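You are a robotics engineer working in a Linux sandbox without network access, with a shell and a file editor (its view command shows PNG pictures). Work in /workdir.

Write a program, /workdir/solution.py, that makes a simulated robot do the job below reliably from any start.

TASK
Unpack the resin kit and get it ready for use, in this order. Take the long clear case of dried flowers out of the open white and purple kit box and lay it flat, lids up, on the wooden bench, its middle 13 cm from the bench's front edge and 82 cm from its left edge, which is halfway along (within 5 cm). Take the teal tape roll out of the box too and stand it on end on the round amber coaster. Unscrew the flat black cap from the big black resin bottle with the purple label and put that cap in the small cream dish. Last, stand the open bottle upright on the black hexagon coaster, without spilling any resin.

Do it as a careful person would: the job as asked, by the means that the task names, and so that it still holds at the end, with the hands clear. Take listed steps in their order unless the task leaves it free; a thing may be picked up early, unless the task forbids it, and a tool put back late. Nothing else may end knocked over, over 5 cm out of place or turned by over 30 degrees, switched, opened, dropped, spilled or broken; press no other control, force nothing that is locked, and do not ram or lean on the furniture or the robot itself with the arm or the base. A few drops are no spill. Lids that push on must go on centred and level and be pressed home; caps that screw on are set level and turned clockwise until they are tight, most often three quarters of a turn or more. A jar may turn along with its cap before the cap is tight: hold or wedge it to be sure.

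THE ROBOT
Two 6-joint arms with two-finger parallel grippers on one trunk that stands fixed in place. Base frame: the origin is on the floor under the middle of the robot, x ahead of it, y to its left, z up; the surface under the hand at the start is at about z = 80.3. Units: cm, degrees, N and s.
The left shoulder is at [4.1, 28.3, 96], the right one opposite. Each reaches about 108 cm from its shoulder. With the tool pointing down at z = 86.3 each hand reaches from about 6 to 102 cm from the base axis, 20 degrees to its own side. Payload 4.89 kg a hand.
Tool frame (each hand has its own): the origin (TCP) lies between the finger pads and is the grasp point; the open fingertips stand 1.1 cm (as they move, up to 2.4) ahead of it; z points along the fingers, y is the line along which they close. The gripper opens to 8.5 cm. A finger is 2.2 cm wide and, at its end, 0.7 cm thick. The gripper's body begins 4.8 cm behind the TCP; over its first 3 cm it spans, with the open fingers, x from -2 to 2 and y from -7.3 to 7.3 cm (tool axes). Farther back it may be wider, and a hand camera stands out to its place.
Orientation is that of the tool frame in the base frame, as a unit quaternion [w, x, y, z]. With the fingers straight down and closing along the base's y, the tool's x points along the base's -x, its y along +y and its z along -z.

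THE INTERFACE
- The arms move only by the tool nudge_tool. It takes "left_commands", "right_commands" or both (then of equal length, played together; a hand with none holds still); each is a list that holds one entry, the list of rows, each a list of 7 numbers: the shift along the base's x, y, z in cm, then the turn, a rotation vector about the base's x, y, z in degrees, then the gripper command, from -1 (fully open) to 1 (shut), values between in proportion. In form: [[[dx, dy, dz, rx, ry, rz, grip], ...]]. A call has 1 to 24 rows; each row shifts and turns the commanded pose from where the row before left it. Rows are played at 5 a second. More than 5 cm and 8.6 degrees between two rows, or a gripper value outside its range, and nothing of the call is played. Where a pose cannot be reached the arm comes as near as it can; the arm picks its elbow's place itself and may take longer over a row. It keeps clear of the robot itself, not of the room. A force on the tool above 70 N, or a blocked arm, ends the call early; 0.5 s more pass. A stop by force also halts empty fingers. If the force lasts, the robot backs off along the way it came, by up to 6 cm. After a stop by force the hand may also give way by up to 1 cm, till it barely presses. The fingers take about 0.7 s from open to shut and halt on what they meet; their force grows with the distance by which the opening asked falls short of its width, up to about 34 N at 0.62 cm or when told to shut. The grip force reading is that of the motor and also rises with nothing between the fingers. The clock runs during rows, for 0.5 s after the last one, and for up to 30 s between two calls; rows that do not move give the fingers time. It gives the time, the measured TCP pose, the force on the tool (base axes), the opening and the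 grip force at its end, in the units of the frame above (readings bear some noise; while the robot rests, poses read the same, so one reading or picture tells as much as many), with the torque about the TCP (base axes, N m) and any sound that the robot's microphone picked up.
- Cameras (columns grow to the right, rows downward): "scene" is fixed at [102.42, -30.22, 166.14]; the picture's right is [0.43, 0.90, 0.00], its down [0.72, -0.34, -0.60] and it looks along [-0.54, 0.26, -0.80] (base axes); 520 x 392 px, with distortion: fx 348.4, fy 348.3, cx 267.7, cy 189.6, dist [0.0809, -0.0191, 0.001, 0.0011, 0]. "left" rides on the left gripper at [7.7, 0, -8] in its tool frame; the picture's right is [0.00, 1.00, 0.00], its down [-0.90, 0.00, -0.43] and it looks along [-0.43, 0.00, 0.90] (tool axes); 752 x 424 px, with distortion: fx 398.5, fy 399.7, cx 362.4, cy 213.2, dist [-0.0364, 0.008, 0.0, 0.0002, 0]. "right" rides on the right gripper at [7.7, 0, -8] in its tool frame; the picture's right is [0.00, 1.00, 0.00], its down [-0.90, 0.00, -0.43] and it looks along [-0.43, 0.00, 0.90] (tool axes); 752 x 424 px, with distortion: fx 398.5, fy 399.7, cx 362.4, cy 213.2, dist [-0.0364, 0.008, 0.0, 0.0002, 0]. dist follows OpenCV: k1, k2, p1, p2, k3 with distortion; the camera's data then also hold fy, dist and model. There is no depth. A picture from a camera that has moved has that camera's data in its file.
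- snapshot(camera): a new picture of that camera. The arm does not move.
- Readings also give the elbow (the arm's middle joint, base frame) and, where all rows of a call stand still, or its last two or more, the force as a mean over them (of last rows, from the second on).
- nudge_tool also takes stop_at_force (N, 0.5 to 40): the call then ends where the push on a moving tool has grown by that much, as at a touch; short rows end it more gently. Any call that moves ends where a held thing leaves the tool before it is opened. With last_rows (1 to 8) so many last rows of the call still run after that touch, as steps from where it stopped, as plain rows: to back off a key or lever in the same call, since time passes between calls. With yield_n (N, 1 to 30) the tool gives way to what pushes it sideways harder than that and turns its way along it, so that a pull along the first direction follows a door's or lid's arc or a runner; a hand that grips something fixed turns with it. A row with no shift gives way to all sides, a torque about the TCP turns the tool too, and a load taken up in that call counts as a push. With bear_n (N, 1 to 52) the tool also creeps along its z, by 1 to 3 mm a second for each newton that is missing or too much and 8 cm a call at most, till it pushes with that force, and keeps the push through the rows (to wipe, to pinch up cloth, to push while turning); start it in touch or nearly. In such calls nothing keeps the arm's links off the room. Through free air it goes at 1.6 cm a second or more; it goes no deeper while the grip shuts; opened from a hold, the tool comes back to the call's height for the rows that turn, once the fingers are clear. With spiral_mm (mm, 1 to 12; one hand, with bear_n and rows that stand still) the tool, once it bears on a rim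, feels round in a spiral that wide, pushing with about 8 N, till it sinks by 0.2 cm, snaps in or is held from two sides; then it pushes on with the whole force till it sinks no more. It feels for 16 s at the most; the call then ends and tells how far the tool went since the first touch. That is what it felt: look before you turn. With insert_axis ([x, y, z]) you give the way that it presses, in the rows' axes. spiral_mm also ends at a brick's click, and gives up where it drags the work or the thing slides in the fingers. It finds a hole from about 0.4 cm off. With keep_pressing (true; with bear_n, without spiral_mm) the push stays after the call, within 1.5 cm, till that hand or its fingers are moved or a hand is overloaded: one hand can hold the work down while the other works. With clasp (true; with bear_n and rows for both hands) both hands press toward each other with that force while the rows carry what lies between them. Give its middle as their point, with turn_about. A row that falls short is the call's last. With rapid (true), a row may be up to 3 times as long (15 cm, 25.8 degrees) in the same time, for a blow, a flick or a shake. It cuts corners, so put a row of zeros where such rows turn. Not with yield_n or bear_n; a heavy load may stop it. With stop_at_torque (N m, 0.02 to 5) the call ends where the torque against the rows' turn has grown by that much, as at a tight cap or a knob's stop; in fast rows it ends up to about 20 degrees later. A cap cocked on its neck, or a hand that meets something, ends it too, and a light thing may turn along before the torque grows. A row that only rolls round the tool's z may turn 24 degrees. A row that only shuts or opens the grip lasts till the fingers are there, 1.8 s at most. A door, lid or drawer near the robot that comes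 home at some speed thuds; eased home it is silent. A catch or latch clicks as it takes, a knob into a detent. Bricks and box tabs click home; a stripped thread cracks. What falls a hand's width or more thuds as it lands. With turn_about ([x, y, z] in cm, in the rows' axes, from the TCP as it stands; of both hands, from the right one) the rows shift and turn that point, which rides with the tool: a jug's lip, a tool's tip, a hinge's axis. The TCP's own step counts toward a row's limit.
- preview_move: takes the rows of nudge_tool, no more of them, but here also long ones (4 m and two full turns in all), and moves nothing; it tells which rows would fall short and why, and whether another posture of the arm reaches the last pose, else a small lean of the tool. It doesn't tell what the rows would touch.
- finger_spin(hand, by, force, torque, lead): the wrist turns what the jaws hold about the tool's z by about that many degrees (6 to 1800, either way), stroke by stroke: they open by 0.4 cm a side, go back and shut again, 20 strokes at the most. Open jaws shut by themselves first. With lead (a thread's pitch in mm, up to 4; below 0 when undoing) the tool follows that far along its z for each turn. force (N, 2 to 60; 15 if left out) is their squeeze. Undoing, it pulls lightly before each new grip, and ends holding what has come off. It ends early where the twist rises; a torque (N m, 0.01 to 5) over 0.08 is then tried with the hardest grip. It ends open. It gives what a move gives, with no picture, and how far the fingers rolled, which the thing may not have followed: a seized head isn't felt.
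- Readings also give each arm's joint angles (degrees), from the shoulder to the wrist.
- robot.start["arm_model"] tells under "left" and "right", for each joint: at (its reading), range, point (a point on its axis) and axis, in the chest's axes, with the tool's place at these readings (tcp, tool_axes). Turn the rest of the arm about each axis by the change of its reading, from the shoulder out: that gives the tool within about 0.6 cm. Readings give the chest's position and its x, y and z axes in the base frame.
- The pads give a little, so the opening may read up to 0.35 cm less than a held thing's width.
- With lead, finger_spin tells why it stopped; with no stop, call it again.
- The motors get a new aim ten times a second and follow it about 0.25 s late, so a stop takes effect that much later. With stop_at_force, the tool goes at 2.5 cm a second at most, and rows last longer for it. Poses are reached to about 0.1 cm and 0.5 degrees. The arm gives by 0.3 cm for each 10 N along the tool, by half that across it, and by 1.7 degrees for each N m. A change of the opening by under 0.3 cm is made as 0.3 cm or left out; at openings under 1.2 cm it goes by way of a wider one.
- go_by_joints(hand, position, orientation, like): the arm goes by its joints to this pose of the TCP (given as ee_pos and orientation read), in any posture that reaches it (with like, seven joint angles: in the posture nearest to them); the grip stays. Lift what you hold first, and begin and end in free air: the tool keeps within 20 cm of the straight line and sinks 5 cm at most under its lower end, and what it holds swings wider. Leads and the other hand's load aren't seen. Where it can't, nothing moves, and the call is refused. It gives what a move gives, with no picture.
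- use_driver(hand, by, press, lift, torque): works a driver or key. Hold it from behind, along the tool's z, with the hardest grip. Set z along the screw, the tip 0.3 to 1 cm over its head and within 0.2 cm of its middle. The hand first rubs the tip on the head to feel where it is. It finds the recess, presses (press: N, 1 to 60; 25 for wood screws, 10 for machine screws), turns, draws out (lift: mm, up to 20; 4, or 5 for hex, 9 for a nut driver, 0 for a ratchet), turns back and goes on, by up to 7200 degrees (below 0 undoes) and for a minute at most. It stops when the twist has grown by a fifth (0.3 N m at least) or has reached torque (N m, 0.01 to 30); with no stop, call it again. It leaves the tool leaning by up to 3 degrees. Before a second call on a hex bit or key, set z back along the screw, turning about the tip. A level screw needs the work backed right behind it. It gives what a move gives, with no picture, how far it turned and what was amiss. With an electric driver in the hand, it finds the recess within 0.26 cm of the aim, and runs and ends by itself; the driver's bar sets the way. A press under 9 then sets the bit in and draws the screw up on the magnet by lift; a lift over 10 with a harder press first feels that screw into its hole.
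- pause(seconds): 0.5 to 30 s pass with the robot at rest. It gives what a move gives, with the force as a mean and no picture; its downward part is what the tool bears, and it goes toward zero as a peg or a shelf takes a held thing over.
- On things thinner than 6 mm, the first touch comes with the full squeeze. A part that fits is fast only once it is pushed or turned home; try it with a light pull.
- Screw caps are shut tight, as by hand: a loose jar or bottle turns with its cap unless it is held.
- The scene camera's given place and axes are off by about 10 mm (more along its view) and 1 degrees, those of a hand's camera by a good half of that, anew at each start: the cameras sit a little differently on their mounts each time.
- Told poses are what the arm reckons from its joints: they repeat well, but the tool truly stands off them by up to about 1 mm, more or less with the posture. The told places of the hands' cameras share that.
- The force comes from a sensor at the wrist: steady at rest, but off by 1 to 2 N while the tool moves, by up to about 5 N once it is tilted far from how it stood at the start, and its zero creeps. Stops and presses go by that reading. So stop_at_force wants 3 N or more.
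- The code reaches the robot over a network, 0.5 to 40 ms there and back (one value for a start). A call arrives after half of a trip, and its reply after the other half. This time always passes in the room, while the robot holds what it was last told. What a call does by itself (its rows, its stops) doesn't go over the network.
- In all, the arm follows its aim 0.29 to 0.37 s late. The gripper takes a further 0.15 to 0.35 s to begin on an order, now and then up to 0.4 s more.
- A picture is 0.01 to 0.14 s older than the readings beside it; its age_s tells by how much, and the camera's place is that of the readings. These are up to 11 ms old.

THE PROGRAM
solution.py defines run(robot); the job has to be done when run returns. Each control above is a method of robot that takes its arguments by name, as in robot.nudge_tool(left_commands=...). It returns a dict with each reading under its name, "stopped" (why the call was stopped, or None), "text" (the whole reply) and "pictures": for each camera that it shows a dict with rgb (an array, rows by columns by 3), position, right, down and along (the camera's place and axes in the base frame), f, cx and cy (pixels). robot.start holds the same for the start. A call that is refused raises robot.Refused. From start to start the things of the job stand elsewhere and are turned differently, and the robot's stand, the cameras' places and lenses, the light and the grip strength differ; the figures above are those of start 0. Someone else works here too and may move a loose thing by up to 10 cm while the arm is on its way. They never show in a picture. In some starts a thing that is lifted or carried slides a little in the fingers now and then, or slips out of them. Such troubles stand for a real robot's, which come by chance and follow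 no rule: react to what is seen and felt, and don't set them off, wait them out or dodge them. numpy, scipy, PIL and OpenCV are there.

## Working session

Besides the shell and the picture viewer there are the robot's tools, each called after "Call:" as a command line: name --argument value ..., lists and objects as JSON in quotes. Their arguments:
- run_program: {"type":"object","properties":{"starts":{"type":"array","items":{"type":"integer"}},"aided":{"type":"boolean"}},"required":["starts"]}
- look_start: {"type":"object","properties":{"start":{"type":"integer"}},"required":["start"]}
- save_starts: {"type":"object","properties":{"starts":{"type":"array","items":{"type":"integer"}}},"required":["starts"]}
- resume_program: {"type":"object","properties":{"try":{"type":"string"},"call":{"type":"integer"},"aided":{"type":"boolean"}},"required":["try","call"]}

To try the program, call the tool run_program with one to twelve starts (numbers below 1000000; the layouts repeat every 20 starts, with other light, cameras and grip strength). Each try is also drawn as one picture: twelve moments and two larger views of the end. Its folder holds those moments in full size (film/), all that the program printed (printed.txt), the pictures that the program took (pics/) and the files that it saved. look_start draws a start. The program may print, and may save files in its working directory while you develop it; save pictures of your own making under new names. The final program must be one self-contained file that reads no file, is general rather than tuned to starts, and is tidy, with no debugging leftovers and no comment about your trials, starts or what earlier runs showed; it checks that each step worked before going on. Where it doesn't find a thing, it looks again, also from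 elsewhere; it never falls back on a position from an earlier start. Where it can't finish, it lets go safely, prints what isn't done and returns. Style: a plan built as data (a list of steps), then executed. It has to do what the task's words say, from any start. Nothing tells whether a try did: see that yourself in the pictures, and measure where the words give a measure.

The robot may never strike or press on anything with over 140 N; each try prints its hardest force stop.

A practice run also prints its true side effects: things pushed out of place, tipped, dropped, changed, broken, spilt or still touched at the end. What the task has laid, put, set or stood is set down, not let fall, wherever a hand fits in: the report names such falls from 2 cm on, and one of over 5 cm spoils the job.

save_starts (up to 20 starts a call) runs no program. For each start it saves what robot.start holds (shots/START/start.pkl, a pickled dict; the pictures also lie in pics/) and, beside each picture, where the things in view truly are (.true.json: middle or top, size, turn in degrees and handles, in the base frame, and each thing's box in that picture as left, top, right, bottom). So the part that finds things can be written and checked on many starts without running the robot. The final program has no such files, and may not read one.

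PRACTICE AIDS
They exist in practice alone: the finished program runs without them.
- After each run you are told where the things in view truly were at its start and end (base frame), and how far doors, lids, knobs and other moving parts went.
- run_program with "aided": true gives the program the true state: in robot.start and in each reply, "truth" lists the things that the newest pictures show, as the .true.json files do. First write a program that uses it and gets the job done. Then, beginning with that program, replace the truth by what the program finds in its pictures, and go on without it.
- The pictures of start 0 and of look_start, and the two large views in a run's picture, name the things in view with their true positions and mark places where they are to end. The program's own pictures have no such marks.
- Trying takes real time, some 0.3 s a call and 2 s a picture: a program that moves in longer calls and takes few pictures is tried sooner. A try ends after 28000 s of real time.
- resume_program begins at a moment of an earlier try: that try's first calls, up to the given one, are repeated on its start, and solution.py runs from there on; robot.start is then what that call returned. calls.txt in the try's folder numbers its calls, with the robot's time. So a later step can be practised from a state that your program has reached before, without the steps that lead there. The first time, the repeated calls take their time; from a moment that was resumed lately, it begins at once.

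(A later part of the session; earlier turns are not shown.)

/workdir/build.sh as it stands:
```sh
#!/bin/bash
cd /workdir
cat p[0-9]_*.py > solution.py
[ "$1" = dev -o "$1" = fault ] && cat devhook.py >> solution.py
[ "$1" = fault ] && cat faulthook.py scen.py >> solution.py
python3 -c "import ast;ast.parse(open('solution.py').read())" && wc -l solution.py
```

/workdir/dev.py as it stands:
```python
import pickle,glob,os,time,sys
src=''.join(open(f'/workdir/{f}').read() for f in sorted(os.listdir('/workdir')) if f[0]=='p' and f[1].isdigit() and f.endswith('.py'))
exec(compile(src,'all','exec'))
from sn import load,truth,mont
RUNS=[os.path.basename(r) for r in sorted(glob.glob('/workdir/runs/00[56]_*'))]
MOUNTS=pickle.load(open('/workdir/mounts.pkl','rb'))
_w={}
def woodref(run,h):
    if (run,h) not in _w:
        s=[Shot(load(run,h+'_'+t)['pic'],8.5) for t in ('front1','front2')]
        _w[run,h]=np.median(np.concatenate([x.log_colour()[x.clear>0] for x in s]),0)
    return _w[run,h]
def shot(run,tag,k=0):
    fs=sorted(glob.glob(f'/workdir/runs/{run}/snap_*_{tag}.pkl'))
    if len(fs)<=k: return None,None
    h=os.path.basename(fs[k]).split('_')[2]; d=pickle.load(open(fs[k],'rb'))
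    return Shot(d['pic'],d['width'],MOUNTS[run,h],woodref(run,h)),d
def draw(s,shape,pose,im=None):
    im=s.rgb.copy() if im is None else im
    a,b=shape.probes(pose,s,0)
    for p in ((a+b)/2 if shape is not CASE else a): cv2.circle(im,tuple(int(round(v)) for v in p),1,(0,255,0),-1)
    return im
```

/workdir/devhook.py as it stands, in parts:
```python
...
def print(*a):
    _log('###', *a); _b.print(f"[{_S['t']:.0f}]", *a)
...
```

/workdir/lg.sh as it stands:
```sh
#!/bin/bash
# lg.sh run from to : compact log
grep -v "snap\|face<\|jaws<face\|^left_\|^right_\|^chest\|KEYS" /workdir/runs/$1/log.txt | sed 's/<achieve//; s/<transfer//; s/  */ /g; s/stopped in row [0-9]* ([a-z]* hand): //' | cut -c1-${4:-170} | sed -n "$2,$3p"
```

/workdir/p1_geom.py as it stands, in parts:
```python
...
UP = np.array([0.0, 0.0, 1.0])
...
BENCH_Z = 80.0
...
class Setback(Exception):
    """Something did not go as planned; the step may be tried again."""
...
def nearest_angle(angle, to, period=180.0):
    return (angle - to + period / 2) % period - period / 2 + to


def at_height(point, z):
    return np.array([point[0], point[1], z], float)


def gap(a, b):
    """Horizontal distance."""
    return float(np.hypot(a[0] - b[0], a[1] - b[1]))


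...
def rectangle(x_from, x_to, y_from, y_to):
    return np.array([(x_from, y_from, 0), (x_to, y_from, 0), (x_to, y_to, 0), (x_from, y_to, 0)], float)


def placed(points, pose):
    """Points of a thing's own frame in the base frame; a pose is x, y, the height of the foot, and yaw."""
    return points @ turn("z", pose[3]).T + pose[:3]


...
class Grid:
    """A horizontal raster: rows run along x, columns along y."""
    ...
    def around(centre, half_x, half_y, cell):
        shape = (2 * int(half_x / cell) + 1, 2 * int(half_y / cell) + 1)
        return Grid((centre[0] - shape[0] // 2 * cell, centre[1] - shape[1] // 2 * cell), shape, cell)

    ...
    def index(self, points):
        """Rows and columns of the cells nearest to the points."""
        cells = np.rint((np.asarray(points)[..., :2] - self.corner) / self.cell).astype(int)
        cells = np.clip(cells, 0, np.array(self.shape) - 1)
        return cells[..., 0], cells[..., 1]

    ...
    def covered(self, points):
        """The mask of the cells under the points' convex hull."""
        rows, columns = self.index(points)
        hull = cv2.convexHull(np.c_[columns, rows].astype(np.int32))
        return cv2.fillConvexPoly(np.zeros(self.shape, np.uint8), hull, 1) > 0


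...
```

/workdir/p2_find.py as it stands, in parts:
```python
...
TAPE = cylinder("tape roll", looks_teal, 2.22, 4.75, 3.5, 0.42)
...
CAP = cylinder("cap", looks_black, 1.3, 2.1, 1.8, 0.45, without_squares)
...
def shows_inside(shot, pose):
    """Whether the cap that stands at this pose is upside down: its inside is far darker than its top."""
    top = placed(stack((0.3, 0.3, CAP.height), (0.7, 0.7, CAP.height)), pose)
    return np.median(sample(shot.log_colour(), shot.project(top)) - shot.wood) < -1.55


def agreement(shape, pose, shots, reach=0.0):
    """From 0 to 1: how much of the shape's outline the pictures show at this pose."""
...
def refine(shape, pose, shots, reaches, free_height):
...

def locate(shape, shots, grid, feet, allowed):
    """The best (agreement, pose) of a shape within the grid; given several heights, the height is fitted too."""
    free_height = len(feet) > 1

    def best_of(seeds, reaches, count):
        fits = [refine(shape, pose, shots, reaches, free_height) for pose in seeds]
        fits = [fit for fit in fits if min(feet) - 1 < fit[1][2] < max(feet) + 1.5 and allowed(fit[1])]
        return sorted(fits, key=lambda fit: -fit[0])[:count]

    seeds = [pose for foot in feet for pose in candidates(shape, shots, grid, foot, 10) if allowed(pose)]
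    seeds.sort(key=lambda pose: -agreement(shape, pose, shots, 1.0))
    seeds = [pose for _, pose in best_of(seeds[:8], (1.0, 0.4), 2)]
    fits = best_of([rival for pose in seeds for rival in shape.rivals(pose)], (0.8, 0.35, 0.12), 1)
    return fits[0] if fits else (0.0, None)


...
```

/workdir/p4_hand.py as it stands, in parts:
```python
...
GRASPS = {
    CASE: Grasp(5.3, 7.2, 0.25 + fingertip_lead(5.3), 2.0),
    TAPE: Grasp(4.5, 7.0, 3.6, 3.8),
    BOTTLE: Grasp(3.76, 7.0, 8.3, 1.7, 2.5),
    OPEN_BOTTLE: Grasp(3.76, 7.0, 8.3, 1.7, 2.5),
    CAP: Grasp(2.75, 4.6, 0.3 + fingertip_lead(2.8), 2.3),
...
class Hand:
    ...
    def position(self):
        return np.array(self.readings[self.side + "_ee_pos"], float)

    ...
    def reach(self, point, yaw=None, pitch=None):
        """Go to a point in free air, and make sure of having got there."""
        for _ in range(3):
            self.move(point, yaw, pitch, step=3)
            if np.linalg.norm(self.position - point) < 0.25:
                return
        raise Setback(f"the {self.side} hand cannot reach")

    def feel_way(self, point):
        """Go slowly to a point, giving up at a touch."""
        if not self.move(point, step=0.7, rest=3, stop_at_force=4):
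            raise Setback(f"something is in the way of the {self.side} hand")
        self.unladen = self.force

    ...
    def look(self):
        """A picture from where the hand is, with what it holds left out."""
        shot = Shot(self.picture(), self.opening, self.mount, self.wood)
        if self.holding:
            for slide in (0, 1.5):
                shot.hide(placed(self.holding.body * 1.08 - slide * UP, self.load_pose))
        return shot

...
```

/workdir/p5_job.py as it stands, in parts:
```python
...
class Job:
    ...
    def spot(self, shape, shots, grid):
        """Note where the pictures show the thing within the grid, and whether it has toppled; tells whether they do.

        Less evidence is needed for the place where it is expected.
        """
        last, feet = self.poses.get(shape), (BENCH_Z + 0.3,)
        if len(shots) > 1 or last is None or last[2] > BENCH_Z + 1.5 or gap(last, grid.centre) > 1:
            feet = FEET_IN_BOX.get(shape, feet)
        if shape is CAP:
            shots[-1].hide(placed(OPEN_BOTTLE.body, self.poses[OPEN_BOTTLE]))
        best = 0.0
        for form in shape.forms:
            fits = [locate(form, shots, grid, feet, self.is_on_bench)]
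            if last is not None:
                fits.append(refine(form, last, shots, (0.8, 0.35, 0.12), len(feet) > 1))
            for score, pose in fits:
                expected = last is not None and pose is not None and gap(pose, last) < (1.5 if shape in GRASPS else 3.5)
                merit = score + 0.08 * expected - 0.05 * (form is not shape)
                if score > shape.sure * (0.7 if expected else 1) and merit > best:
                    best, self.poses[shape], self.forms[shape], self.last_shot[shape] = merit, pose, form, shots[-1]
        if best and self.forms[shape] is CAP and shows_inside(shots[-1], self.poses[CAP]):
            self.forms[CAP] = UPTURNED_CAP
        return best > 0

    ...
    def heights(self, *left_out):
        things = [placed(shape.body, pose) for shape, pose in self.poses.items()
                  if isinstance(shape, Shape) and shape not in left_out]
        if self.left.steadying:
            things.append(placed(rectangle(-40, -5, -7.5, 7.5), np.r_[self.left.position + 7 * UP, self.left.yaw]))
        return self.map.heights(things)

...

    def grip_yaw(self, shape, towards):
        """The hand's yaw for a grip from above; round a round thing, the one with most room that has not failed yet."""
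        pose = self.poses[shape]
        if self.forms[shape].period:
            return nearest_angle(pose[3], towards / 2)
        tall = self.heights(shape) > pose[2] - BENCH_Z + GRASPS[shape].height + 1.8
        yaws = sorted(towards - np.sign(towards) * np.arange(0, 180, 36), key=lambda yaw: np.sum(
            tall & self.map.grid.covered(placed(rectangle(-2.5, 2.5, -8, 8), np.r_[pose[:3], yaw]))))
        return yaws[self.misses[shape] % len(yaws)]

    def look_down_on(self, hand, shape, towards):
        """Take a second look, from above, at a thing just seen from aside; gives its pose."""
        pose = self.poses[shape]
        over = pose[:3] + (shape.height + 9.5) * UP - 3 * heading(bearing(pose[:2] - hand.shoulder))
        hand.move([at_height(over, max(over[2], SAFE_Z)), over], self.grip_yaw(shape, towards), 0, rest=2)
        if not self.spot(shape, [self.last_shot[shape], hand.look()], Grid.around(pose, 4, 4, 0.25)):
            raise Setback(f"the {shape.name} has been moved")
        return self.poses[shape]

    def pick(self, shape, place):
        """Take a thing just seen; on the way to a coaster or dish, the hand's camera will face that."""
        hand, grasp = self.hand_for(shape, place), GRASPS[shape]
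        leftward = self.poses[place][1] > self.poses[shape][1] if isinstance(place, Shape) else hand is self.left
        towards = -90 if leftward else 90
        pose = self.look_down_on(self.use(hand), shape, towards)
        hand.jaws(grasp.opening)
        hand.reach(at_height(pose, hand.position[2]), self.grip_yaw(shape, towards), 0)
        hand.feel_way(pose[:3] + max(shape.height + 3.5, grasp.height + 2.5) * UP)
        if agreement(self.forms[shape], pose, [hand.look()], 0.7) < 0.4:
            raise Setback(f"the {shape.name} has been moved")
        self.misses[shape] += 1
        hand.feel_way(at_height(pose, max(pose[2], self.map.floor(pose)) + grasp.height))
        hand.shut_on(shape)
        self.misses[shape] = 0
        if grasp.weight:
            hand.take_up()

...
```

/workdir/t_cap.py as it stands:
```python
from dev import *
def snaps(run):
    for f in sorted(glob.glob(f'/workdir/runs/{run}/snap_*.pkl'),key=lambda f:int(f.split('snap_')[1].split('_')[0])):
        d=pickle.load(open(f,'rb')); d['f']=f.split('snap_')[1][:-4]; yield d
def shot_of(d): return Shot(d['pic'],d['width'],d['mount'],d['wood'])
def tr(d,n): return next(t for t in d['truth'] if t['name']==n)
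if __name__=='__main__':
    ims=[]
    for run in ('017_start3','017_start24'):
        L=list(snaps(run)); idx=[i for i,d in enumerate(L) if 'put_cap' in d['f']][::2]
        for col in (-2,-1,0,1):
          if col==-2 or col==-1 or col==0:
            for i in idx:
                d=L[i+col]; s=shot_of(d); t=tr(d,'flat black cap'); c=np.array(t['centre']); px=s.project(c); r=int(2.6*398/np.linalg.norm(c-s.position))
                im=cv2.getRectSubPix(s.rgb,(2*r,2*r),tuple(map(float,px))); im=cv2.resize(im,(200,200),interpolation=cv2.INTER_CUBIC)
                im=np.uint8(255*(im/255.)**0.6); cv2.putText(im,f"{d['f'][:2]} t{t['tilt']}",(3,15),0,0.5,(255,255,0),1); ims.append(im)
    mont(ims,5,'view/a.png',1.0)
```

```bash
cd /workdir && python3 - <<'EOF'
s=open('p2_find.py').read()
s=s.replace('''def locate(shape, shots, grid, feet, allowed):
    """The best (agreement, pose) of a shape within the grid; given several heights, the height is fitted too."""
    free_height = len(feet) > 1

''','''def locate(shape, shots, grid, feet, free_height, allowed):
    """The best (agreement, pose) of a shape within the grid, sought with its foot at the given heights."""
''')
open('p2_find.py','w').write(s)
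s=open('p5_job.py').read()
s=s.replace('''        best = 0.0
        for form in shape.forms:
            fits = [locate(form, shots, grid, feet, self.is_on_bench)]
            if last is not None:
                fits.append(refine(form, last, shots, (0.8, 0.35, 0.12), len(feet) > 1))
''','''        best, free_height = 0.0, len(feet) > 1 or len(shots) > 1 and shape is CAP
        for form in shape.forms:
            fits = [locate(form, shots, grid, feet, free_height, self.is_on_bench)]
            if last is not None:
                fits.append(refine(form, last, shots, (0.8, 0.35, 0.12), free_height))
''')
open('p5_job.py','w').write(s)
EOF
cat > t_cap2.py <<'EOF'
from t_cap import *
out=[]
for run in sorted(glob.glob('/workdir/runs/0[12][0-9]_*')):
    run=run.split('/')[-1]
    L=list(snaps(run)); k=0
    for i,d in enumerate(L):
        if 'look_down_on' not in d['f']: continue
        t=tr(d,'flat black cap') if any(t['name']=='flat black cap' for t in d['truth']) else None
        if t is None or t['centre'][2]>83 or gap(t['centre'],d['pic']['position'])>12: continue
        bt=tr(d,'black resin bottle')
        if gap(bt['centre'],t['centre'])<8: continue
        k+=1
        if k>5 or (run=='020_start0' and k>2): continue
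        a,b=shot_of(L[i-1]),shot_of(d); c=np.array(t['centre'])
        r=[locate(f,[a,b],Grid.around(c+[.4,.3,0],4,4,0.25),(80.3,),True,lambda p:True) for f in CAP.forms]
        ly=60<t['tilt']<120; w=r[ly]
        out.append(f"{run[1:3]}_{run[9:]:2s} {d['f'][:2]} t{t['tilt']:3d} m{r[ly][0]-r[1-ly][0]:+.2f} s{w[0]:.2f} e{gap(w[1],c):.1f} z{w[1][2]:.1f} "+(f"y{nearest_angle(w[1][3]-t['yaw']-90,0):+3.0f}" if ly else f"i{int(shows_inside(b,w[1]))}  "))
for i in range(0,len(out),3): print(' | '.join(out[i:i+3]))
EOF
python3 t_cap2.py
```

```text
14_19 46 t 90 m+0.19 s0.61 e0.0 z80.2 y -2 | 14_3  51 t102 m+0.13 s0.66 e0.2 z80.1 y -7 | 14_4  41 t  0 m+0.00 s0.00 e5.5 z80.3 i0  
14_4  45 t  0 m+0.16 s0.79 e0.0 z79.8 i0   | 14_4  49 t  0 m+0.69 s0.69 e0.0 z79.8 i0   | 16_24 35 t  0 m+0.18 s0.87 e0.2 z80.0 i0  
16_24 40 t  0 m+0.17 s0.86 e0.0 z79.9 i0   | 16_3  45 t 90 m+0.16 s0.81 e0.0 z79.8 y -1 | 17_24 36 t 90 m+0.14 s0.68 e0.2 z80.0 y +1
17_24 39 t 90 m+0.19 s0.80 e0.1 z80.0 y +1 | 17_24 43 t180 m+0.15 s0.86 e0.1 z80.1 i1   | 17_24 47 t 90 m+0.18 s0.76 e0.1 z79.8 y +0
17_24 51 t  0 m+0.17 s0.83 e0.0 z79.9 i0   | 17_3  36 t  0 m+0.14 s0.69 e0.1 z80.2 i0   | 17_3  39 t  0 m+0.13 s0.68 e0.1 z80.1 i0  
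17_3  43 t 90 m+0.15 s0.58 e0.1 z80.0 y +2 | 17_3  47 t180 m+0.13 s0.79 e0.1 z80.2 i1   | 17_3  51 t 90 m+0.15 s0.59 e0.1 z80.1 y +0
18_1  40 t  0 m+0.18 s0.87 e0.1 z80.0 i0   | 18_13 45 t  0 m+0.06 s0.59 e0.1 z80.2 i0   | 18_14 48 t  0 m+0.57 s0.57 e0.1 z80.3 i0  
18_5  40 t  0 m+0.11 s0.65 e0.1 z80.1 i0   | 18_6  45 t  0 m+0.09 s0.62 e0.1 z80.2 i0   | 18_8  40 t  0 m+0.09 s0.63 e0.1 z80.2 i0  
20_0  49 t 92 m+0.02 s0.49 e0.1 z80.3 y +7 | 20_0  53 t 92 m+0.07 s0.53 e0.1 z80.2 y +4 | 20_12 45 t180 m+0.09 s0.80 e0.1 z80.4 i1  
20_12 48 t180 m+0.16 s0.88 e0.1 z80.1 i1   | 20_12 50 t 90 m+0.24 s0.80 e0.1 z80.0 y +1 | 20_12 52 t  0 m+0.19 s0.85 e0.0 z80.0 i0  
20_12 55 t  0 m+0.18 s0.86 e0.0 z80.0 i0   | 20_13 50 t 90 m+0.17 s0.69 e0.1 z79.9 y -1 | 20_13 53 t 90 m+0.14 s0.71 e0.1 z79.9 y -1
20_13 56 t 90 m+0.12 s0.70 e0.1 z80.0 y -1 | 20_13 59 t 90 m+0.19 s0.71 e0.2 z79.7 y +5 | 20_13 61 t180 m+0.14 s0.83 e0.0 z80.0 i1  
20_4  47 t 91 m+0.08 s0.51 e0.2 z80.2 y+11 | 20_4  51 t 91 m+0.38 s0.48 e0.2 z80.0 y +3 | 20_4  54 t 90 m+0.24 s0.74 e0.1 z79.6 y +0
20_4  57 t 90 m+0.24 s0.74 e0.1 z79.6 y +0 | 20_4  60 t 90 m+0.23 s0.71 e0.1 z79.9 y -0
```

```bash
cd /workdir && python3 - <<'EOF'
s=open('p5_job.py').read()
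old=s[s.index('    def grip_yaw('):s.index('    def look_down_on(')]
new='''    def grip_yaw(self, shape, towards):
        """The hand's yaw for a grip from above; given a choice, the one with most room that has not failed yet."""
        pose = self.poses[shape]
        if shape.period:
            return nearest_angle(pose[3], towards / 2)
        if self.forms[shape].period:
            yaws = nearest_angle(pose[3] + np.array([0, 90]), towards / 2)
        else:
            yaws = towards - np.sign(towards) * np.arange(0, 180, 36)
        tall = self.heights(shape) > pose[2] - BENCH_Z + GRASPS[shape].height + 1.8
        fingers = rectangle(-2.5, 2.5, -8, 8)
        yaws = sorted(yaws, key=lambda yaw: np.sum(tall & self.map.grid.covered(placed(fingers, [*pose[:3], yaw]))))
        return yaws[self.misses[shape] % len(yaws)]

'''
s=s.replace(old,new)
s=s.replace('''        hand.reach(at_height(pose, hand.position[2]), self.grip_yaw(shape, towards), 0)
        hand.feel_way(pose[:3] + max(shape.height + 3.5, grasp.height + 2.5) * UP)
        if agreement(self.forms[shape], pose, [hand.look()], 0.7) < 0.4:
            raise Setback(f"the {shape.name} has been moved")
        self.misses[shape] += 1
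''','''        hand.reach(at_height(pose, hand.position[2]), self.grip_yaw(shape, towards), 0)
        self.misses[shape] += 1
        hand.feel_way(pose[:3] + max(shape.height + 3.5, grasp.height + 2.5) * UP)
        if agreement(self.forms[shape], pose, [hand.look()], 0.7) < 0.4:
            self.misses[shape] -= 1
            raise Setback(f"the {shape.name} has been moved")
''')
open('p5_job.py','w').write(s)
EOF
grep -n "def placed" -A3 p1_geom.py; cat > scen.py <<'EOF'
def SCENARIO(rng, drops, moves):
    drops[TAPE] = rng.uniform(0.5, 25)
    drops[CAP] = rng.uniform(0.5, 25) - 3
EOF
./build.sh fault
```

```text
85:def placed(points, pose):
86-    """Points of a thing's own frame in the base frame; a pose is x, y, the height of the foot, and yaw."""
87-    return points @ turn("z", pose[3]).T + pose[:3]
88-
1419 solution.py
```

Call:
run_program --starts '[13,15,16,17,18,4]' --aided true

```text
start 13: the program ran to its end; ended at 699 s after 364 calls; force stops 0; side effects: none; picture: runs/021_start13/film.png
truly, at the start (base frame, cm): dried flower case middle [84.6, -4.7, 85.9], turned -90.0 degrees; craft bench top [53.5, -20.0, 80.0], turned -90.0 degrees; teal tape roll middle [87.0, 5.0, 85.2], turned -90.0 degrees; amber resin coaster middle [47.2, 26.6, 80.3], turned 1.0 degrees; black resin bottle middle [88.2, -32.0, 86.0], turned -105.0 degrees; cream trinket dish middle [58.4, -44.6, 81.0], turned 149.0 degrees; black hexagon coaster middle [59.0, 3.5, 80.3], turned 80.0 degrees; pink blossom lid middle [83.1, 0.6, 86.5], turned to -0.0 degrees (shut 0.0, open 100.0); small powder brush middle [77.3, 28.5, 80.4], turned -85.0 degrees; dried pink blossom middle [83.3, 0.5, 85.7], turned 132.0 degrees; blue blossom lid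 middle [83.1, -1.5, 86.5], turned to -0.0 degrees (shut 0.0, open 100.0); dried blue blossom middle [83.1, -1.7, 85.7], turned -95.0 degrees; dried leaf middle [83.4, -1.3, 85.5], turned -65.0 degrees; white blossom lid middle [83.1, -3.7, 86.5], turned to -0.0 degrees (shut 0.0, open 100.0); cellophane sleeve middle [75.4, -7.2, 80.4]; dried white blossom middle [83.1, -3.8, 85.7], turned 154.0 degrees
truly, at the end (base frame, cm): dried flower case middle [54.2, -20.3, 80.5], turned -90.0 degrees; craft bench top [53.5, -20.0, 80.0], turned -90.0 degrees; teal tape roll middle [47.2, 26.7, 83.1], turned -90.0 degrees; amber resin coaster middle [47.2, 26.6, 80.3], turned 1.0 degrees; black resin bottle middle [58.9, 3.5, 86.3], turned -96.0 degrees; cream trinket dish middle [58.7, -44.6, 81.0], turned 149.0 degrees; black hexagon coaster middle [59.0, 3.5, 80.3], turned 80.0 degrees; flat black cap middle [58.7, -44.6, 81.5], turned -46.0 degrees; deep paperweight mould middle [71.0, -55.5, 81.0], turned -90.0 degrees
truly, parts that move: pink blossom lid turns from 0 (shut) to 100 (open) degrees: -0 at the start, -0 to -0 on the way, -0 at the end; blue blossom lid turns from 0 (shut) to 100 (open) degrees: -0 at the start, -0 to -0 on the way, -0 at the end; white blossom lid turns from 0 (shut) to 100 (open) degrees: -0 at the start, -0 to 0.1 on the way, 0 at the end; yellow sprig lid turns from 0 (shut) to 100 (open) degrees: -0 at the start, -0 to -0 on the way, -0 at the end; purple sprig lid turns from 0 (shut) to 100 (open) degrees: -0 at the start, -0 to -0 on the way, -0 at the end; yellow blossom lid turns from 0 (shut) to 100 (open) degrees: -0 at the start, -0 to -0 on the way, 0 at the end; red blossom lid turns from 0 (shut) to 100 (open) degrees: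 -0 at the start, -0 to -0 on the way, -0 at the end; purple blossom lid turns from 0 (shut) to 100 (open) degrees: -0 at the start, -0 to -0 on the way, -0 at the end
[131] INJECT drop tape roll after 17.3
[138] stand the tape roll on the amber coaster: the tape roll is not between the fingers
[156] MOVED teal tape roll [79.9, 17.6, 82.4] -> [86.5, 17.7, 82.4] -90.0 0
[160] stand the tape roll on the amber coaster: the tape roll has been moved
[377] INJECT drop cap after 12.7
[383] put the cap in the cream dish: the cap is not between the fingers
[699] All done.

start 15: the program ran to its end; ended at 670 s after 344 calls; force stops 0; side effects: none; picture: runs/021_start15/film.png
truly, at the start (base frame, cm): dried flower case middle [79.6, 5.3, 85.9], turned -90.0 degrees; craft bench top [48.5, -10.0, 80.0], turned -90.0 degrees; teal tape roll middle [82.0, 15.0, 85.2], turned -90.0 degrees; amber resin coaster middle [54.9, 28.4, 80.3], turned -105.0 degrees; black resin bottle middle [83.2, -22.0, 86.0], turned -105.0 degrees; cream trinket dish middle [48.5, -55.3, 81.0], turned -38.0 degrees; black hexagon coaster middle [40.6, 17.2, 80.3], turned 99.0 degrees; gold jump ring middle [71.2, -27.2, 80.4], turned -90.0 degrees; gold jump ring middle [70.8, -26.4, 80.4], turned 60.0 degrees; gold jump ring middle [70.9, -25.4, 80.4], turned 109.0 degrees; flat black cap middle [83.2, -22.0, 91.4], turned -105.0 degrees; deep paperweight mould middle [66.0, -45.5, 81.0], turned -90.0 degrees; gold jump ring middle [73.0, -27.4, 80.4], turned 10.0 degrees; large zip bag middle [73.5, -27.7, 80.5]; key ring middle [72.1, -23.0, 81.0], turned 50.0 degrees; key ring middle [71.8, -22.6, 80.8], turned -20.0 degrees
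truly, at the end (base frame, cm): dried flower case middle [48.8, -10.2, 80.5], turned -90.0 degrees; craft bench top [48.5, -10.0, 80.0], turned -90.0 degrees; teal tape roll middle [55.1, 28.5, 83.1], turned -92.0 degrees; amber resin coaster middle [54.9, 28.4, 80.3], turned -105.0 degrees; black resin bottle middle [40.7, 17.2, 86.3], turned -96.0 degrees; cream trinket dish middle [48.5, -55.3, 81.0], turned -38.0 degrees; black hexagon coaster middle [40.6, 17.2, 80.3], turned 99.0 degrees; flat black cap middle [48.5, -55.3, 81.5], turned -66.0 degrees; bookmark mould middle [65.5, -56.0, 80.3], turned -86.0 degrees; deep paperweight mould middle [66.0, -45.5, 81.0], turned -90.0 degrees; tweezers leaf middle [63.7, -74.8, 80.3], turned to -0.0 degrees (shut 0.0, open 5.0); steel tweezers middle [64.3, -76.0, 80.3], turned -90.0 degrees
truly, parts that move: pink blossom lid turns from 0 (shut) to 100 (open) degrees: -0 at the start, -0 to -0 on the way, -0 at the end; blue blossom lid turns from 0 (shut) to 100 (open) degrees: -0 at the start, -0 to -0 on the way, -0 at the end; white blossom lid turns from 0 (shut) to 100 (open) degrees: -0 at the start, -0 to -0 on the way, -0 at the end; yellow blossom lid turns from 0 (shut) to 100 (open) degrees: -0 at the start, -0 to 0.1 on the way, 0 at the end; tweezers leaf turns from 0 (shut) to 5 (open) degrees: -0 at the start, -0 to -0 on the way, -0 at the end; cream sprig lid turns from 0 (shut) to 100 (open) degrees: -0 at the start, -0 to -0 on the way, 0 at the end; purple blossom lid turns from 0 (shut) to 100 (open) degrees: -0 at the start, -0 to -0 on the way, -0 at the end; teal sprig lid turns from 0 (shut) to 100 (open) degrees: -0 at the start, -0 to 0.1 on the way, 0 at the end
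[137] INJECT drop tape roll after 25.3
[146] stand the tape roll on the amber coaster: the tape roll is not between the fingers
[164] MOVED teal tape roll [68.9, 27.8, 82.4] -> [73.8, 26.1, 82.4] -92.0 0
[168] stand the tape roll on the amber coaster: the tape roll has been moved
[395] INJECT drop cap after 9.8
[401] put the cap in the cream dish: the cap is not between the fingers
[670] All done.

start 16: the program ran to its end; ended at 524 s after 274 calls; force stops 0; side effects: none; picture: runs/021_start16/film.png
truly, at the start (base frame, cm): dried flower case middle [84.6, -4.7, 85.9], turned -90.0 degrees; craft bench top [53.5, -20.0, 80.0], turned -90.0 degrees; teal tape roll middle [87.0, 5.0, 85.2], turned -90.0 degrees; amber resin coaster middle [62.8, 15.8, 80.3], turned -137.0 degrees; black resin bottle middle [88.2, -32.0, 86.0], turned -105.0 degrees; cream trinket dish middle [48.9, -67.4, 81.0], turned 15.0 degrees; black hexagon coaster middle [46.7, -0.1, 80.3], turned -58.0 degrees; key ring middle [77.1, -33.0, 81.0], turned 50.0 degrees; key ring middle [76.8, -32.6, 80.8], turned -20.0 degrees; key ring middle [76.4, -32.3, 80.5], turned -90.0 degrees; flat black cap middle [88.2, -32.0, 91.4], turned -105.0 degrees; oblong bezel frame middle [79.5, -32.0, 81.3], turned 150.0 degrees; large zip bag middle [78.5, -37.7, 80.5]; teardrop bezel frame middle [80.0, -28.8, 80.8], turned -11.0 degrees; oval bezel tray middle [79.9, -29.1, 80.5], turned -8.0 degrees; zip bag middle [80.7, -32.3, 80.9]
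truly, at the end (base frame, cm): dried flower case middle [54.1, -20.0, 80.5], turned -90.0 degrees; craft bench top [53.5, -20.0, 80.0], turned -90.0 degrees; teal tape roll middle [62.9, 15.8, 83.1], turned -85.0 degrees; amber resin coaster middle [62.8, 15.8, 80.3], turned -137.0 degrees; black resin bottle middle [46.9, 0.0, 86.3], turned -95.0 degrees; cream trinket dish middle [49.0, -67.5, 81.0], turned 16.0 degrees; black hexagon coaster middle [46.7, -0.1, 80.3], turned -58.0 degrees; flat black cap middle [49.2, -67.7, 81.5], turned -51.0 degrees; deep paperweight mould middle [71.0, -55.5, 81.0], turned -90.0 degrees
truly, parts that move: pink blossom lid turns from 0 (shut) to 100 (open) degrees: -0 at the start, -0 to -0 on the way, -0 at the end; blue blossom lid turns from 0 (shut) to 100 (open) degrees: -0 at the start, -0 to -0 on the way, -0 at the end; white blossom lid turns from 0 (shut) to 100 (open) degrees: -0 at the start, -0 to -0 on the way, 0 at the end; purple sprig lid turns from 0 (shut) to 100 (open) degrees: -0 at the start, -0 to -0 on the way, -0 at the end; yellow sprig lid turns from 0 (shut) to 100 (open) degrees: -0 at the start, -0 to -0 on the way, -0 at the end; purple blossom lid turns from 0 (shut) to 100 (open) degrees: -0 at the start, -0 to -0 on the way, -0 at the end; pink sprig lid turns from 0 (shut) to 100 (open) degrees: -0 at the start, -0 to -0 on the way, -0 at the end; red blossom lid turns from 0 (shut) to 100 (open) degrees: -0 at the start, -0 to -0 on the way, -0 at the end
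[127] INJECT drop tape roll after 21.6
[134] stand the tape roll on the amber coaster: the tape roll is not between the fingers
[354] INJECT drop cap after 16.3
[361] put the cap in the cream dish: the cap is not between the fingers
[524] All done.

start 17: the program ran to its end; ended at 628 s after 327 calls; force stops 0; side effects: none; picture: runs/021_start17/film.png
truly, at the start (base frame, cm): dried flower case middle [84.6, 0.3, 85.9], turned -90.0 degrees; craft bench top [53.5, -15.0, 80.0], turned -90.0 degrees; teal tape roll middle [87.0, 10.0, 85.2], turned -90.0 degrees; amber resin coaster middle [65.4, 20.5, 80.3], turned 15.0 degrees; black resin bottle middle [88.2, -27.0, 86.0], turned -105.0 degrees; cream trinket dish middle [60.9, -64.3, 81.0], turned -23.0 degrees; black hexagon coaster middle [49.4, -0.5, 80.3], turned -138.0 degrees; flat black cap middle [88.2, -27.0, 91.4], turned -105.0 degrees; key ring middle [77.1, -28.0, 81.0], turned 50.0 degrees; key ring middle [76.8, -27.6, 80.8], turned -20.0 degrees; key ring middle [76.4, -27.3, 80.5], turned -90.0 degrees; large zip bag middle [78.5, -32.7, 80.5]; oblong bezel frame middle [79.5, -27.0, 81.3], turned 150.0 degrees; zip bag middle [80.8, -27.3, 80.9]; teardrop bezel frame middle [80.0, -23.8, 80.8], turned -11.0 degrees; oval bezel tray middle [79.9, -24.1, 80.5], turned -8.0 degrees
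truly, at the end (base frame, cm): dried flower case middle [54.0, -15.2, 80.5], turned -90.0 degrees; craft bench top [53.5, -15.0, 80.0], turned -90.0 degrees; teal tape roll middle [65.6, 20.6, 83.1], turned 84.0 degrees; amber resin coaster middle [65.4, 20.5, 80.3], turned 15.0 degrees; black resin bottle middle [49.6, -0.4, 86.3], turned -96.0 degrees; cream trinket dish middle [60.8, -64.3, 81.0], turned -23.0 degrees; black hexagon coaster middle [49.4, -0.5, 80.3], turned -138.0 degrees; flat black cap middle [60.7, -64.4, 81.5], turned -117.0 degrees; deep paperweight mould middle [71.0, -50.5, 81.0], turned -90.0 degrees; bookmark mould middle [70.5, -61.0, 80.3], turned -86.0 degrees
truly, parts that move: pink blossom lid turns from 0 (shut) to 100 (open) degrees: -0 at the start, -0 to -0 on the way, -0 at the end; blue blossom lid turns from 0 (shut) to 100 (open) degrees: -0 at the start, -0 to -0 on the way, -0 at the end; white blossom lid turns from 0 (shut) to 100 (open) degrees: -0 at the start, -0 to -0 on the way, -0 at the end; yellow blossom lid turns from 0 (shut) to 100 (open) degrees: -0 at the start, -0 to 0.1 on the way, 0 at the end; purple sprig lid turns from 0 (shut) to 100 (open) degrees: -0 at the start, -0 to -0 on the way, -0 at the end; yellow sprig lid turns from 0 (shut) to 100 (open) degrees: -0 at the start, -0 to -0 on the way, -0 at the end; lamp box lid turns from 0 (shut) to 165 (open) degrees: -0 at the start, -0 to -0 on the way, -0 at the end; purple blossom lid turns from 0 (shut) to 100 (open) degrees: -0 at the start, -0 to -0 on the way, -0 at the end
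[136] INJECT drop tape roll after 12.3
[142] stand the tape roll on the amber coaster: the tape roll is not between the fingers
[358] INJECT drop cap after 6.8
[362] put the cap in the cream dish: the cap is not between the fingers
[628] All done.

start 18: the program ran to its end; ended at 553 s after 295 calls; force stops 0; side effects: none; picture: runs/021_start18/film.png
truly, at the start (base frame, cm): dried flower case middle [74.6, 0.3, 85.9], turned -90.0 degrees; craft bench top [43.5, -15.0, 80.0], turned -90.0 degrees; teal tape roll middle [77.0, 10.0, 85.2], turned -90.0 degrees; amber resin coaster middle [49.5, 43.1, 80.3], turned -20.0 degrees; black resin bottle middle [78.2, -27.0, 86.0], turned -105.0 degrees; cream trinket dish middle [40.3, -61.2, 81.0], turned 132.0 degrees; black hexagon coaster middle [49.7, 2.7, 80.3], turned -115.0 degrees; pink blossom lid middle [73.1, 5.6, 86.5], turned to -0.0 degrees (shut 0.0, open 100.0); dried pink blossom middle [73.3, 5.5, 85.7], turned 132.0 degrees; blue blossom lid middle [73.1, 3.5, 86.5], turned to -0.0 degrees (shut 0.0, open 100.0); dried blue blossom middle [73.1, 3.3, 85.7], turned -95.0 degrees; dried leaf middle [73.4, 3.7, 85.5], turned -65.0 degrees; white blossom lid middle [73.1, 1.3, 86.5], turned to -0.0 degrees (shut 0.0, open 100.0); small powder brush middle [65.4, 33.5, 80.4], turned -85.0 degrees; purple sprig lid middle [76.1, 5.6, 86.5], turned to -0.0 degrees (shut 0.0, open 100.0); dried purple sprig middle [75.9, 5.5, 85.7], turned 6.0 degrees
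truly, at the end (base frame, cm): dried flower case middle [44.0, -15.2, 80.5], turned -89.0 degrees; craft bench top [43.5, -15.0, 80.0], turned -90.0 degrees; teal tape roll middle [49.5, 43.1, 83.1], turned -90.0 degrees; amber resin coaster middle [49.5, 43.1, 80.3], turned -20.0 degrees; black resin bottle middle [49.7, 2.7, 86.3], turned -95.0 degrees; cream trinket dish middle [40.4, -61.3, 81.0], turned 133.0 degrees; black hexagon coaster middle [49.7, 2.7, 80.3], turned -115.0 degrees; flat black cap middle [40.5, -61.3, 81.5], turned -60.0 degrees; deep paperweight mould middle [61.0, -50.5, 81.0], turned -90.0 degrees; bookmark mould middle [60.5, -61.0, 80.3], turned -86.0 degrees; square tile mould middle [67.5, -51.0, 80.4], turned -96.0 degrees; blue wiping cloth middle [69.3, 54.8, 80.3], its own corners [[60.1, 62.7, 80.3], [61.3, 46.1, 80.4], [78.0, 47.1, 80.3], [76.8, 63.7, 80.3]], 100% lying open; round coaster mould middle [69.5, -62.0, 80.5], turned -90.0 degrees; tweezers leaf middle [58.7, -79.8, 80.3], turned to -0.0 degrees (shut 0.0, open 5.0); steel tweezers middle [59.3, -81.0, 80.3], turned -90.0 degrees
truly, parts that move: pink blossom lid turns from 0 (shut) to 100 (open) degrees: -0 at the start, -0 to -0 on the way, -0 at the end; blue blossom lid turns from 0 (shut) to 100 (open) degrees: -0 at the start, -0 to -0 on the way, -0 at the end; white blossom lid turns from 0 (shut) to 100 (open) degrees: -0 at the start, -0 to -0 on the way, 0 at the end; purple sprig lid turns from 0 (shut) to 100 (open) degrees: -0 at the start, -0 to -0 on the way, -0 at the end; yellow sprig lid turns from 0 (shut) to 100 (open) degrees: -0 at the start, -0 to -0 on the way, -0 at the end; yellow blossom lid turns from 0 (shut) to 100 (open) degrees: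 -0 at the start, -0 to -0 on the way, -0 at the end; purple blossom lid turns from 0 (shut) to 100 (open) degrees: -0 at the start, -0 to -0 on the way, -0 at the end; red blossom lid turns from 0 (shut) to 100 (open) degrees: -0 at the start, -0 to -0 on the way, -0 at the end
[136] INJECT drop tape roll after 15.6
[142] stand the tape roll on the amber coaster: the tape roll is not between the fingers
[360] INJECT drop cap after 16.2
[367] put the cap in the cream dish: the cap is not between the fingers
[405] put the cap in the cream dish: the cap is not between the fingers
[553] All done.

start 4: the program ran to its end; ended at 590 s after 308 calls; force stops 0; side effects: none; picture: runs/021_start4/film.png
truly, at the start (base frame, cm): dried flower case middle [79.6, -4.7, 85.9], turned -90.0 degrees; craft bench top [48.5, -20.0, 80.0], turned -90.0 degrees; teal tape roll middle [82.0, 5.0, 85.2], turned -90.0 degrees; amber resin coaster middle [57.2, 38.3, 80.3], turned 53.0 degrees; black resin bottle middle [83.2, -32.0, 86.0], turned -105.0 degrees; cream trinket dish middle [41.9, -33.2, 81.0], turned -69.0 degrees; black hexagon coaster middle [49.4, 20.0, 80.3], turned 126.0 degrees; flat black cap middle [83.2, -32.0, 91.4], turned -105.0 degrees; key ring middle [72.1, -33.0, 81.0], turned 50.0 degrees; key ring middle [71.8, -32.6, 80.8], turned -20.0 degrees; key ring middle [71.4, -32.3, 80.5], turned -90.0 degrees; oblong bezel frame middle [74.5, -32.0, 81.3], turned 150.0 degrees; teardrop bezel frame middle [75.0, -28.8, 80.8], turned -11.0 degrees; gold jump ring middle [71.2, -37.2, 80.4], turned -90.0 degrees; oval bezel tray middle [74.9, -29.1, 80.5], turned -8.0 degrees; zip bag middle [75.7, -32.3, 80.9]
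truly, at the end (base frame, cm): dried flower case middle [48.9, -20.0, 80.5], turned -90.0 degrees; craft bench top [48.5, -20.0, 80.0], turned -90.0 degrees; teal tape roll middle [57.3, 38.4, 83.1], turned -88.0 degrees; amber resin coaster middle [57.2, 38.3, 80.3], turned 53.0 degrees; black resin bottle middle [49.6, 19.9, 86.3], turned -96.0 degrees; cream trinket dish middle [42.2, -33.4, 81.0], turned -67.0 degrees; black hexagon coaster middle [49.4, 20.0, 80.3], turned 126.0 degrees; flat black cap middle [42.3, -33.6, 81.5], turned -68.0 degrees; deep paperweight mould middle [66.0, -55.5, 81.0], turned -90.0 degrees; bookmark mould middle [65.5, -66.0, 80.3], turned -86.0 degrees; red blossom lid middle [47.5, -25.3, 81.1], turned to -0.0 degrees (shut 0.0, open 100.0); pink sprig lid middle [50.4, -25.3, 81.1], turned to -0.0 degrees (shut 0.0, open 100.0); dried red blossom middle [47.7, -25.2, 80.3], turned 34.0 degrees
truly, parts that move: pink blossom lid turns from 0 (shut) to 100 (open) degrees: -0 at the start, -0 to -0 on the way, -0 at the end; blue blossom lid turns from 0 (shut) to 100 (open) degrees: -0 at the start, -0 to -0 on the way, -0 at the end; purple sprig lid turns from 0 (shut) to 100 (open) degrees: -0 at the start, -0 to -0 on the way, -0 at the end; yellow sprig lid turns from 0 (shut) to 100 (open) degrees: -0 at the start, -0 to -0 on the way, -0 at the end; white blossom lid turns from 0 (shut) to 100 (open) degrees: -0 at the start, -0 to -0 on the way, 0 at the end; yellow blossom lid turns from 0 (shut) to 100 (open) degrees: -0 at the start, -0 to -0 on the way, 0 at the end; red blossom lid turns from 0 (shut) to 100 (open) degrees: -0 at the start, -0 to -0 on the way, -0 at the end; purple blossom lid turns from 0 (shut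) to 100 (open) degrees: -0 at the start, -0 to -0 on the way, -0 at the end
[129] INJECT drop tape roll after 11.0
[135] stand the tape roll on the amber coaster: the tape roll is not between the fingers
[373] INJECT drop cap after 8.4
[379] put the cap in the cream dish: the cap is not between the fingers
[590] All done.
```

```bash
cd /workdir && for r in 13 15; do n=$(./lg.sh 021_start$r 1 2000 | grep -n "MOVED" | head -1| cut -d: -f1); ./lg.sh 021_start$r $((n-8)) $((n+9)) 165 | grep -v "NEAR"; done; python3 st.py 021 020
```

```text
 71 152.5 look_down_on<look_down_on<pick l p=[76.69, 18.02, 94.64] F=[0.1, 0.1, 0.4] w=8.53 
 LOC tape roll n=2 s=0.69 [79.9, 17.6, 80.1, 0.0] err=[-0.01, -0.03, 0.13] 0.3s
 LOC tape roll~ n=2 s=0.45 [80.1, 17.4, 80.1, 194.0] err=[0.21, -0.2, 0.14] dyaw=-76.0 0.8s
 73 155.3 jaws<pick<stand l p=[76.69, 18.03, 94.66] F=[0.2, 0.0, 0.4] w=7.05 
 74 156.5 reach<pick<stand l p=[79.85, 17.6, 94.64] F=[-0.2, 0.0, -0.2] w=7.05 
### MOVED teal tape roll [79.9, 17.6, 82.4] -> [86.5, 17.7, 82.4] -90.0 0
 75 160.3 feel_way<pick<stand l p=[79.91, 17.6, 88.31] F=[-0.1, 0.0, 0.6] w=7.05 
 AGREE tape roll s=0.00
### stand the tape roll on the amber coaster: the tape roll has been moved
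 77 161.8 rise<let_go<let_go l p=[79.93, 17.61, 97.02] F=[-0.4, 0.4, -0.6] w=7.05 
 LOC amber coaster n=1 s=0.91 [47.2, 26.6, 80.3, 0.0] err=[0.0, -0.03, 0.3] 0.1s
 LOC tape roll n=1 s=0.71 [86.3, 17.7, 80.3, 0.0] err=[-0.2, 0.02, 0.3] 0.1s
 LOC tape roll~ n=1 s=0.66 [86.6, 17.5, 80.3, 13.6] err=[0.07, -0.16, 0.3] dyaw=-76.4 0.3s
 74 160.5 look_down_on<look_down_on<pick l p=[65.53, 27.82, 94.51] F=[0.1, -0.1, 0.5] w=8.52 
 LOC tape roll n=2 s=0.63 [68.9, 27.9, 79.9, 0.0] err=[-0.04, 0.07, -0.06] 0.3s
 LOC tape roll~ n=2 s=0.41 [69.1, 27.7, 79.9, 18.4] err=[0.21, -0.09, -0.11] dyaw=-69.6 0.7s
 76 163.3 jaws<pick<stand l p=[65.53, 27.83, 94.52] F=[0.3, -0.2, 0.3] w=7.05 
 77 164.4 reach<pick<stand l p=[68.83, 27.85, 94.55] F=[0.0, -0.1, 0.7] w=7.05 
### MOVED teal tape roll [68.9, 27.8, 82.4] -> [73.8, 26.1, 82.4] -92.0 0
 78 168.4 feel_way<pick<stand l p=[68.83, 27.81, 88.15] F=[0.2, -0.2, 0.6] w=7.05 
 AGREE tape roll s=-0.13
### stand the tape roll on the amber coaster: the tape roll has been moved
 80 169.9 rise<let_go<let_go l p=[68.78, 27.82, 96.99] F=[0.2, 0.2, 0.2] w=7.05 
 LOC amber coaster n=1 s=0.87 [54.6, 28.4, 80.3, 0.0] err=[-0.28, -0.03, 0.3] 0.1s
 LOC tape roll n=1 s=0.57 [73.3, 26.2, 80.3, 0.0] err=[-0.48, 0.1, 0.3] 0.1s
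 LOC tape roll~ n=1 s=0.59 [73.6, 26.0, 80.3, 11.2] err=[-0.2, -0.13, 0.3] dyaw=-76.8 0.2s
021_start13 regrips [] heard [] short 0 inspects 38
021_start15 regrips [] heard [] short 0 inspects 34
021_start16 regrips [] heard [] short 0 inspects 28
021_start17 regrips [] heard [] short 0 inspects 33
021_start18 regrips ['234.7:feel_way'] heard [] short 0 inspects 31
021_start4 regrips [] heard [] short 0 inspects 31
020_start0 regrips [] heard [] short 0 inspects 47
020_start12 regrips [] heard ['361.5'] short 0 inspects 35
020_start13 regrips [] heard ['339.7'] short 0 inspects 41
020_start4 regrips [] heard ['361.4'] short 0 inspects 43
amber coaster   deliver        n= 20 s min 0.38 (start18) med 0.84 | exy max 0.21 (start17) | ez max 0.30
amber coaster   inspect        n= 40 s min 0.30 (start0) med 0.70 | exy max 0.30 (start15) | ez max 0.30
amber coaster   survey         n= 10 s min 0.95 (start17) med 0.96 | exy max 0.18 (start12) | ez max 0.30
cap             agree          n= 22 s min 0.73 (start13) med 0.85 | exy max 0.00 (start13) | ez max 0.00
cap             inspect        n= 73 s min 0.35 (start17) med 0.57 | exy max 0.94 (start0) | ez max 0.90
cap             look_down_on   n= 51 s min 0.33 (start0) med 0.49 | exy max 0.37 (start4) | ez max 0.90
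cap~            inspect        n= 73 s min 0.37 (start17) med 0.60 | exy max 0.80 (start4) | ez max 0.90
cap~            look_down_on   n= 51 s min 0.44 (start13) med 0.57 | exy max 0.37 (start4) | ez max 0.90
cream dish      deliver        n= 16 s min 0.48 (start15) med 0.79 | exy max 0.41 (start4) | ez max 0.30
cream dish      inspect        n= 83 s min 0.00 (start0) med 0.88 | exy max 0.46 (start15) | ez max 0.30
cream dish      survey         n= 10 s min 0.65 (start4) med 0.95 | exy max 0.43 (start17) | ez max 0.30
cream dish      sweep          n=  4 s min 0.41 (start4) med 0.66 | exy max 18.04 (start4) | ez max 0.30
flower case     agree          n= 10 s min 0.64 (start4) med 0.77 | exy max 0.00 (start13) | ez max 0.00
flower case     inspect        n= 28 s min 0.57 (start17) med 0.66 | exy max 0.48 (start15) | ez max 0.33
flower case     look_down_on   n= 10 s min 0.71 (start15) med 0.79 | exy max 0.24 (start16) | ez max 0.32
flower case     survey         n= 10 s min 0.66 (start16) med 0.73 | exy max 0.21 (start13) | ez max 0.25
hexagon coaster deliver        n= 32 s min 0.27 (start15) med 0.64 | exy max 1.32 (start15) | ez max 0.30
hexagon coaster inspect        n= 36 s min 0.42 (start15) med 0.65 | exy max 0.67 (start15) | ez max 0.30
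hexagon coaster survey         n= 10 s min 0.69 (start16) med 0.72 | exy max 0.16 (start12) | ez max 0.30
open bottle     agree          n= 12 s min 0.82 (start13) med 0.85 | exy max 0.00 (start13) | ez max 0.00
open bottle     inspect        n= 22 s min 0.46 (start15) med 0.64 | exy max 1.84 (start15) | ez max 0.30
open bottle     look_down_on   n= 12 s min 0.70 (start4) med 0.82 | exy max 0.17 (start15) | ez max 0.30
resin bottle    agree          n= 14 s min 0.57 (start4) med 0.63 | exy max 0.00 (start13) | ez max 0.00
resin bottle    inspect        n= 38 s min 0.55 (start12) med 0.62 | exy max 0.60 (start15) | ez max 0.30
resin bottle    look_down_on   n= 14 s min 0.67 (start12) med 0.83 | exy max 0.16 (start15) | ez max 0.00
resin bottle    steady_bottle  n= 14 s min 0.67 (start4) med 0.73 | exy max 0.14 (start15) | ez max 0.30
resin bottle    survey         n= 10 s min 0.75 (start15) med 0.81 | exy max 0.17 (start15) | ez max 0.00
tape roll       agree          n= 22 s min -0.13 (start15) med 0.81 | exy max 0.00 (start13) | ez max 0.00
tape roll       inspect        n= 41 s min 0.00 (start0) med 0.73 | exy max 1.30 (start17) | ez max 1.18
tape roll       look_down_on   n= 22 s min 0.40 (start4) med 0.69 | exy max 2.83 (start12) | ez max 0.75
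tape roll       survey         n= 10 s min 0.62 (start18) med 0.68 | exy max 0.13 (start17) | ez max 0.37
tape roll~      inspect        n= 41 s min 0.00 (start0) med 0.60 | exy max 3.64 (start17) | ez max 2.72
tape roll~      look_down_on   n= 22 s min 0.33 (start4) med 0.44 | exy max 3.00 (start4) | ez max 0.58
tape roll~      survey         n= 10 s min 0.44 (start15) med 0.46 | exy max 1.06 (start4) | ez max 1.14
```

```bash
cd /workdir && ./build.sh && awk 'length>120 {print FILENAME": "FNR": "length}' p?_*.py; python3 -m pyflakes solution.py 2>&1 | head; python3 - <<'EOF'
import ast,re
s=open('/workdir/solution.py').read(); t=ast.parse(s)
for n in ast.walk(t):
    if isinstance(n,(ast.FunctionDef,ast.ClassDef)) and len(re.findall(r'\b'+n.name+r'\b',s))<2: print('unused',n.name)
    if isinstance(n,(ast.Import,ast.ImportFrom)):
        for a in n.names:
            if len(re.findall(r'\b'+(a.asname or a.name)+r'\b',s))<2: print('unused import',a.name)
    if isinstance(n,ast.Assign):
        for x in ast.walk(n):
            if isinstance(x,ast.Name) and isinstance(x.ctx,ast.Store) and len(re.findall(r'\b'+x.id+r'\b',s))<2: print('unused var',x.id)
            if isinstance(x,ast.Attribute) and isinstance(x.ctx,ast.Store) and len(re.findall(r'\.'+x.attr+r'\b',s))<2: print('unused attr',x.attr)
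EOF
awk 'length>120' p?_*.py
```

```text
1277 solution.py
p1_geom.py: 168: 121
p2_find.py: 46: 123
p2_find.py: 268: 125
p4_hand.py: 86: 123
python3.13: No module named pyflakes
        link = [(x, inner + y, tip + z) for x in (-1.5, 1.7) for y, z in ((0, -3.4), (2.4, -2.6), (5, -6.5), (-1, -6.5))]
    spots = cv2.morphologyEx(blur(tone, 0.1 * pixels_per_cm), cv2.MORPH_TOPHAT, np.ones((int(2 * pixels_per_cm) | 1,) * 2))
            return abs(sum(np.sum((view[inside] - view[outside]) * valid[inside] * valid[outside]) for view, valid in views))
                * Rotation.from_matrix(pointing_down(*(start + share * change))) for share in np.linspace(0, 1, count + 1)]
```

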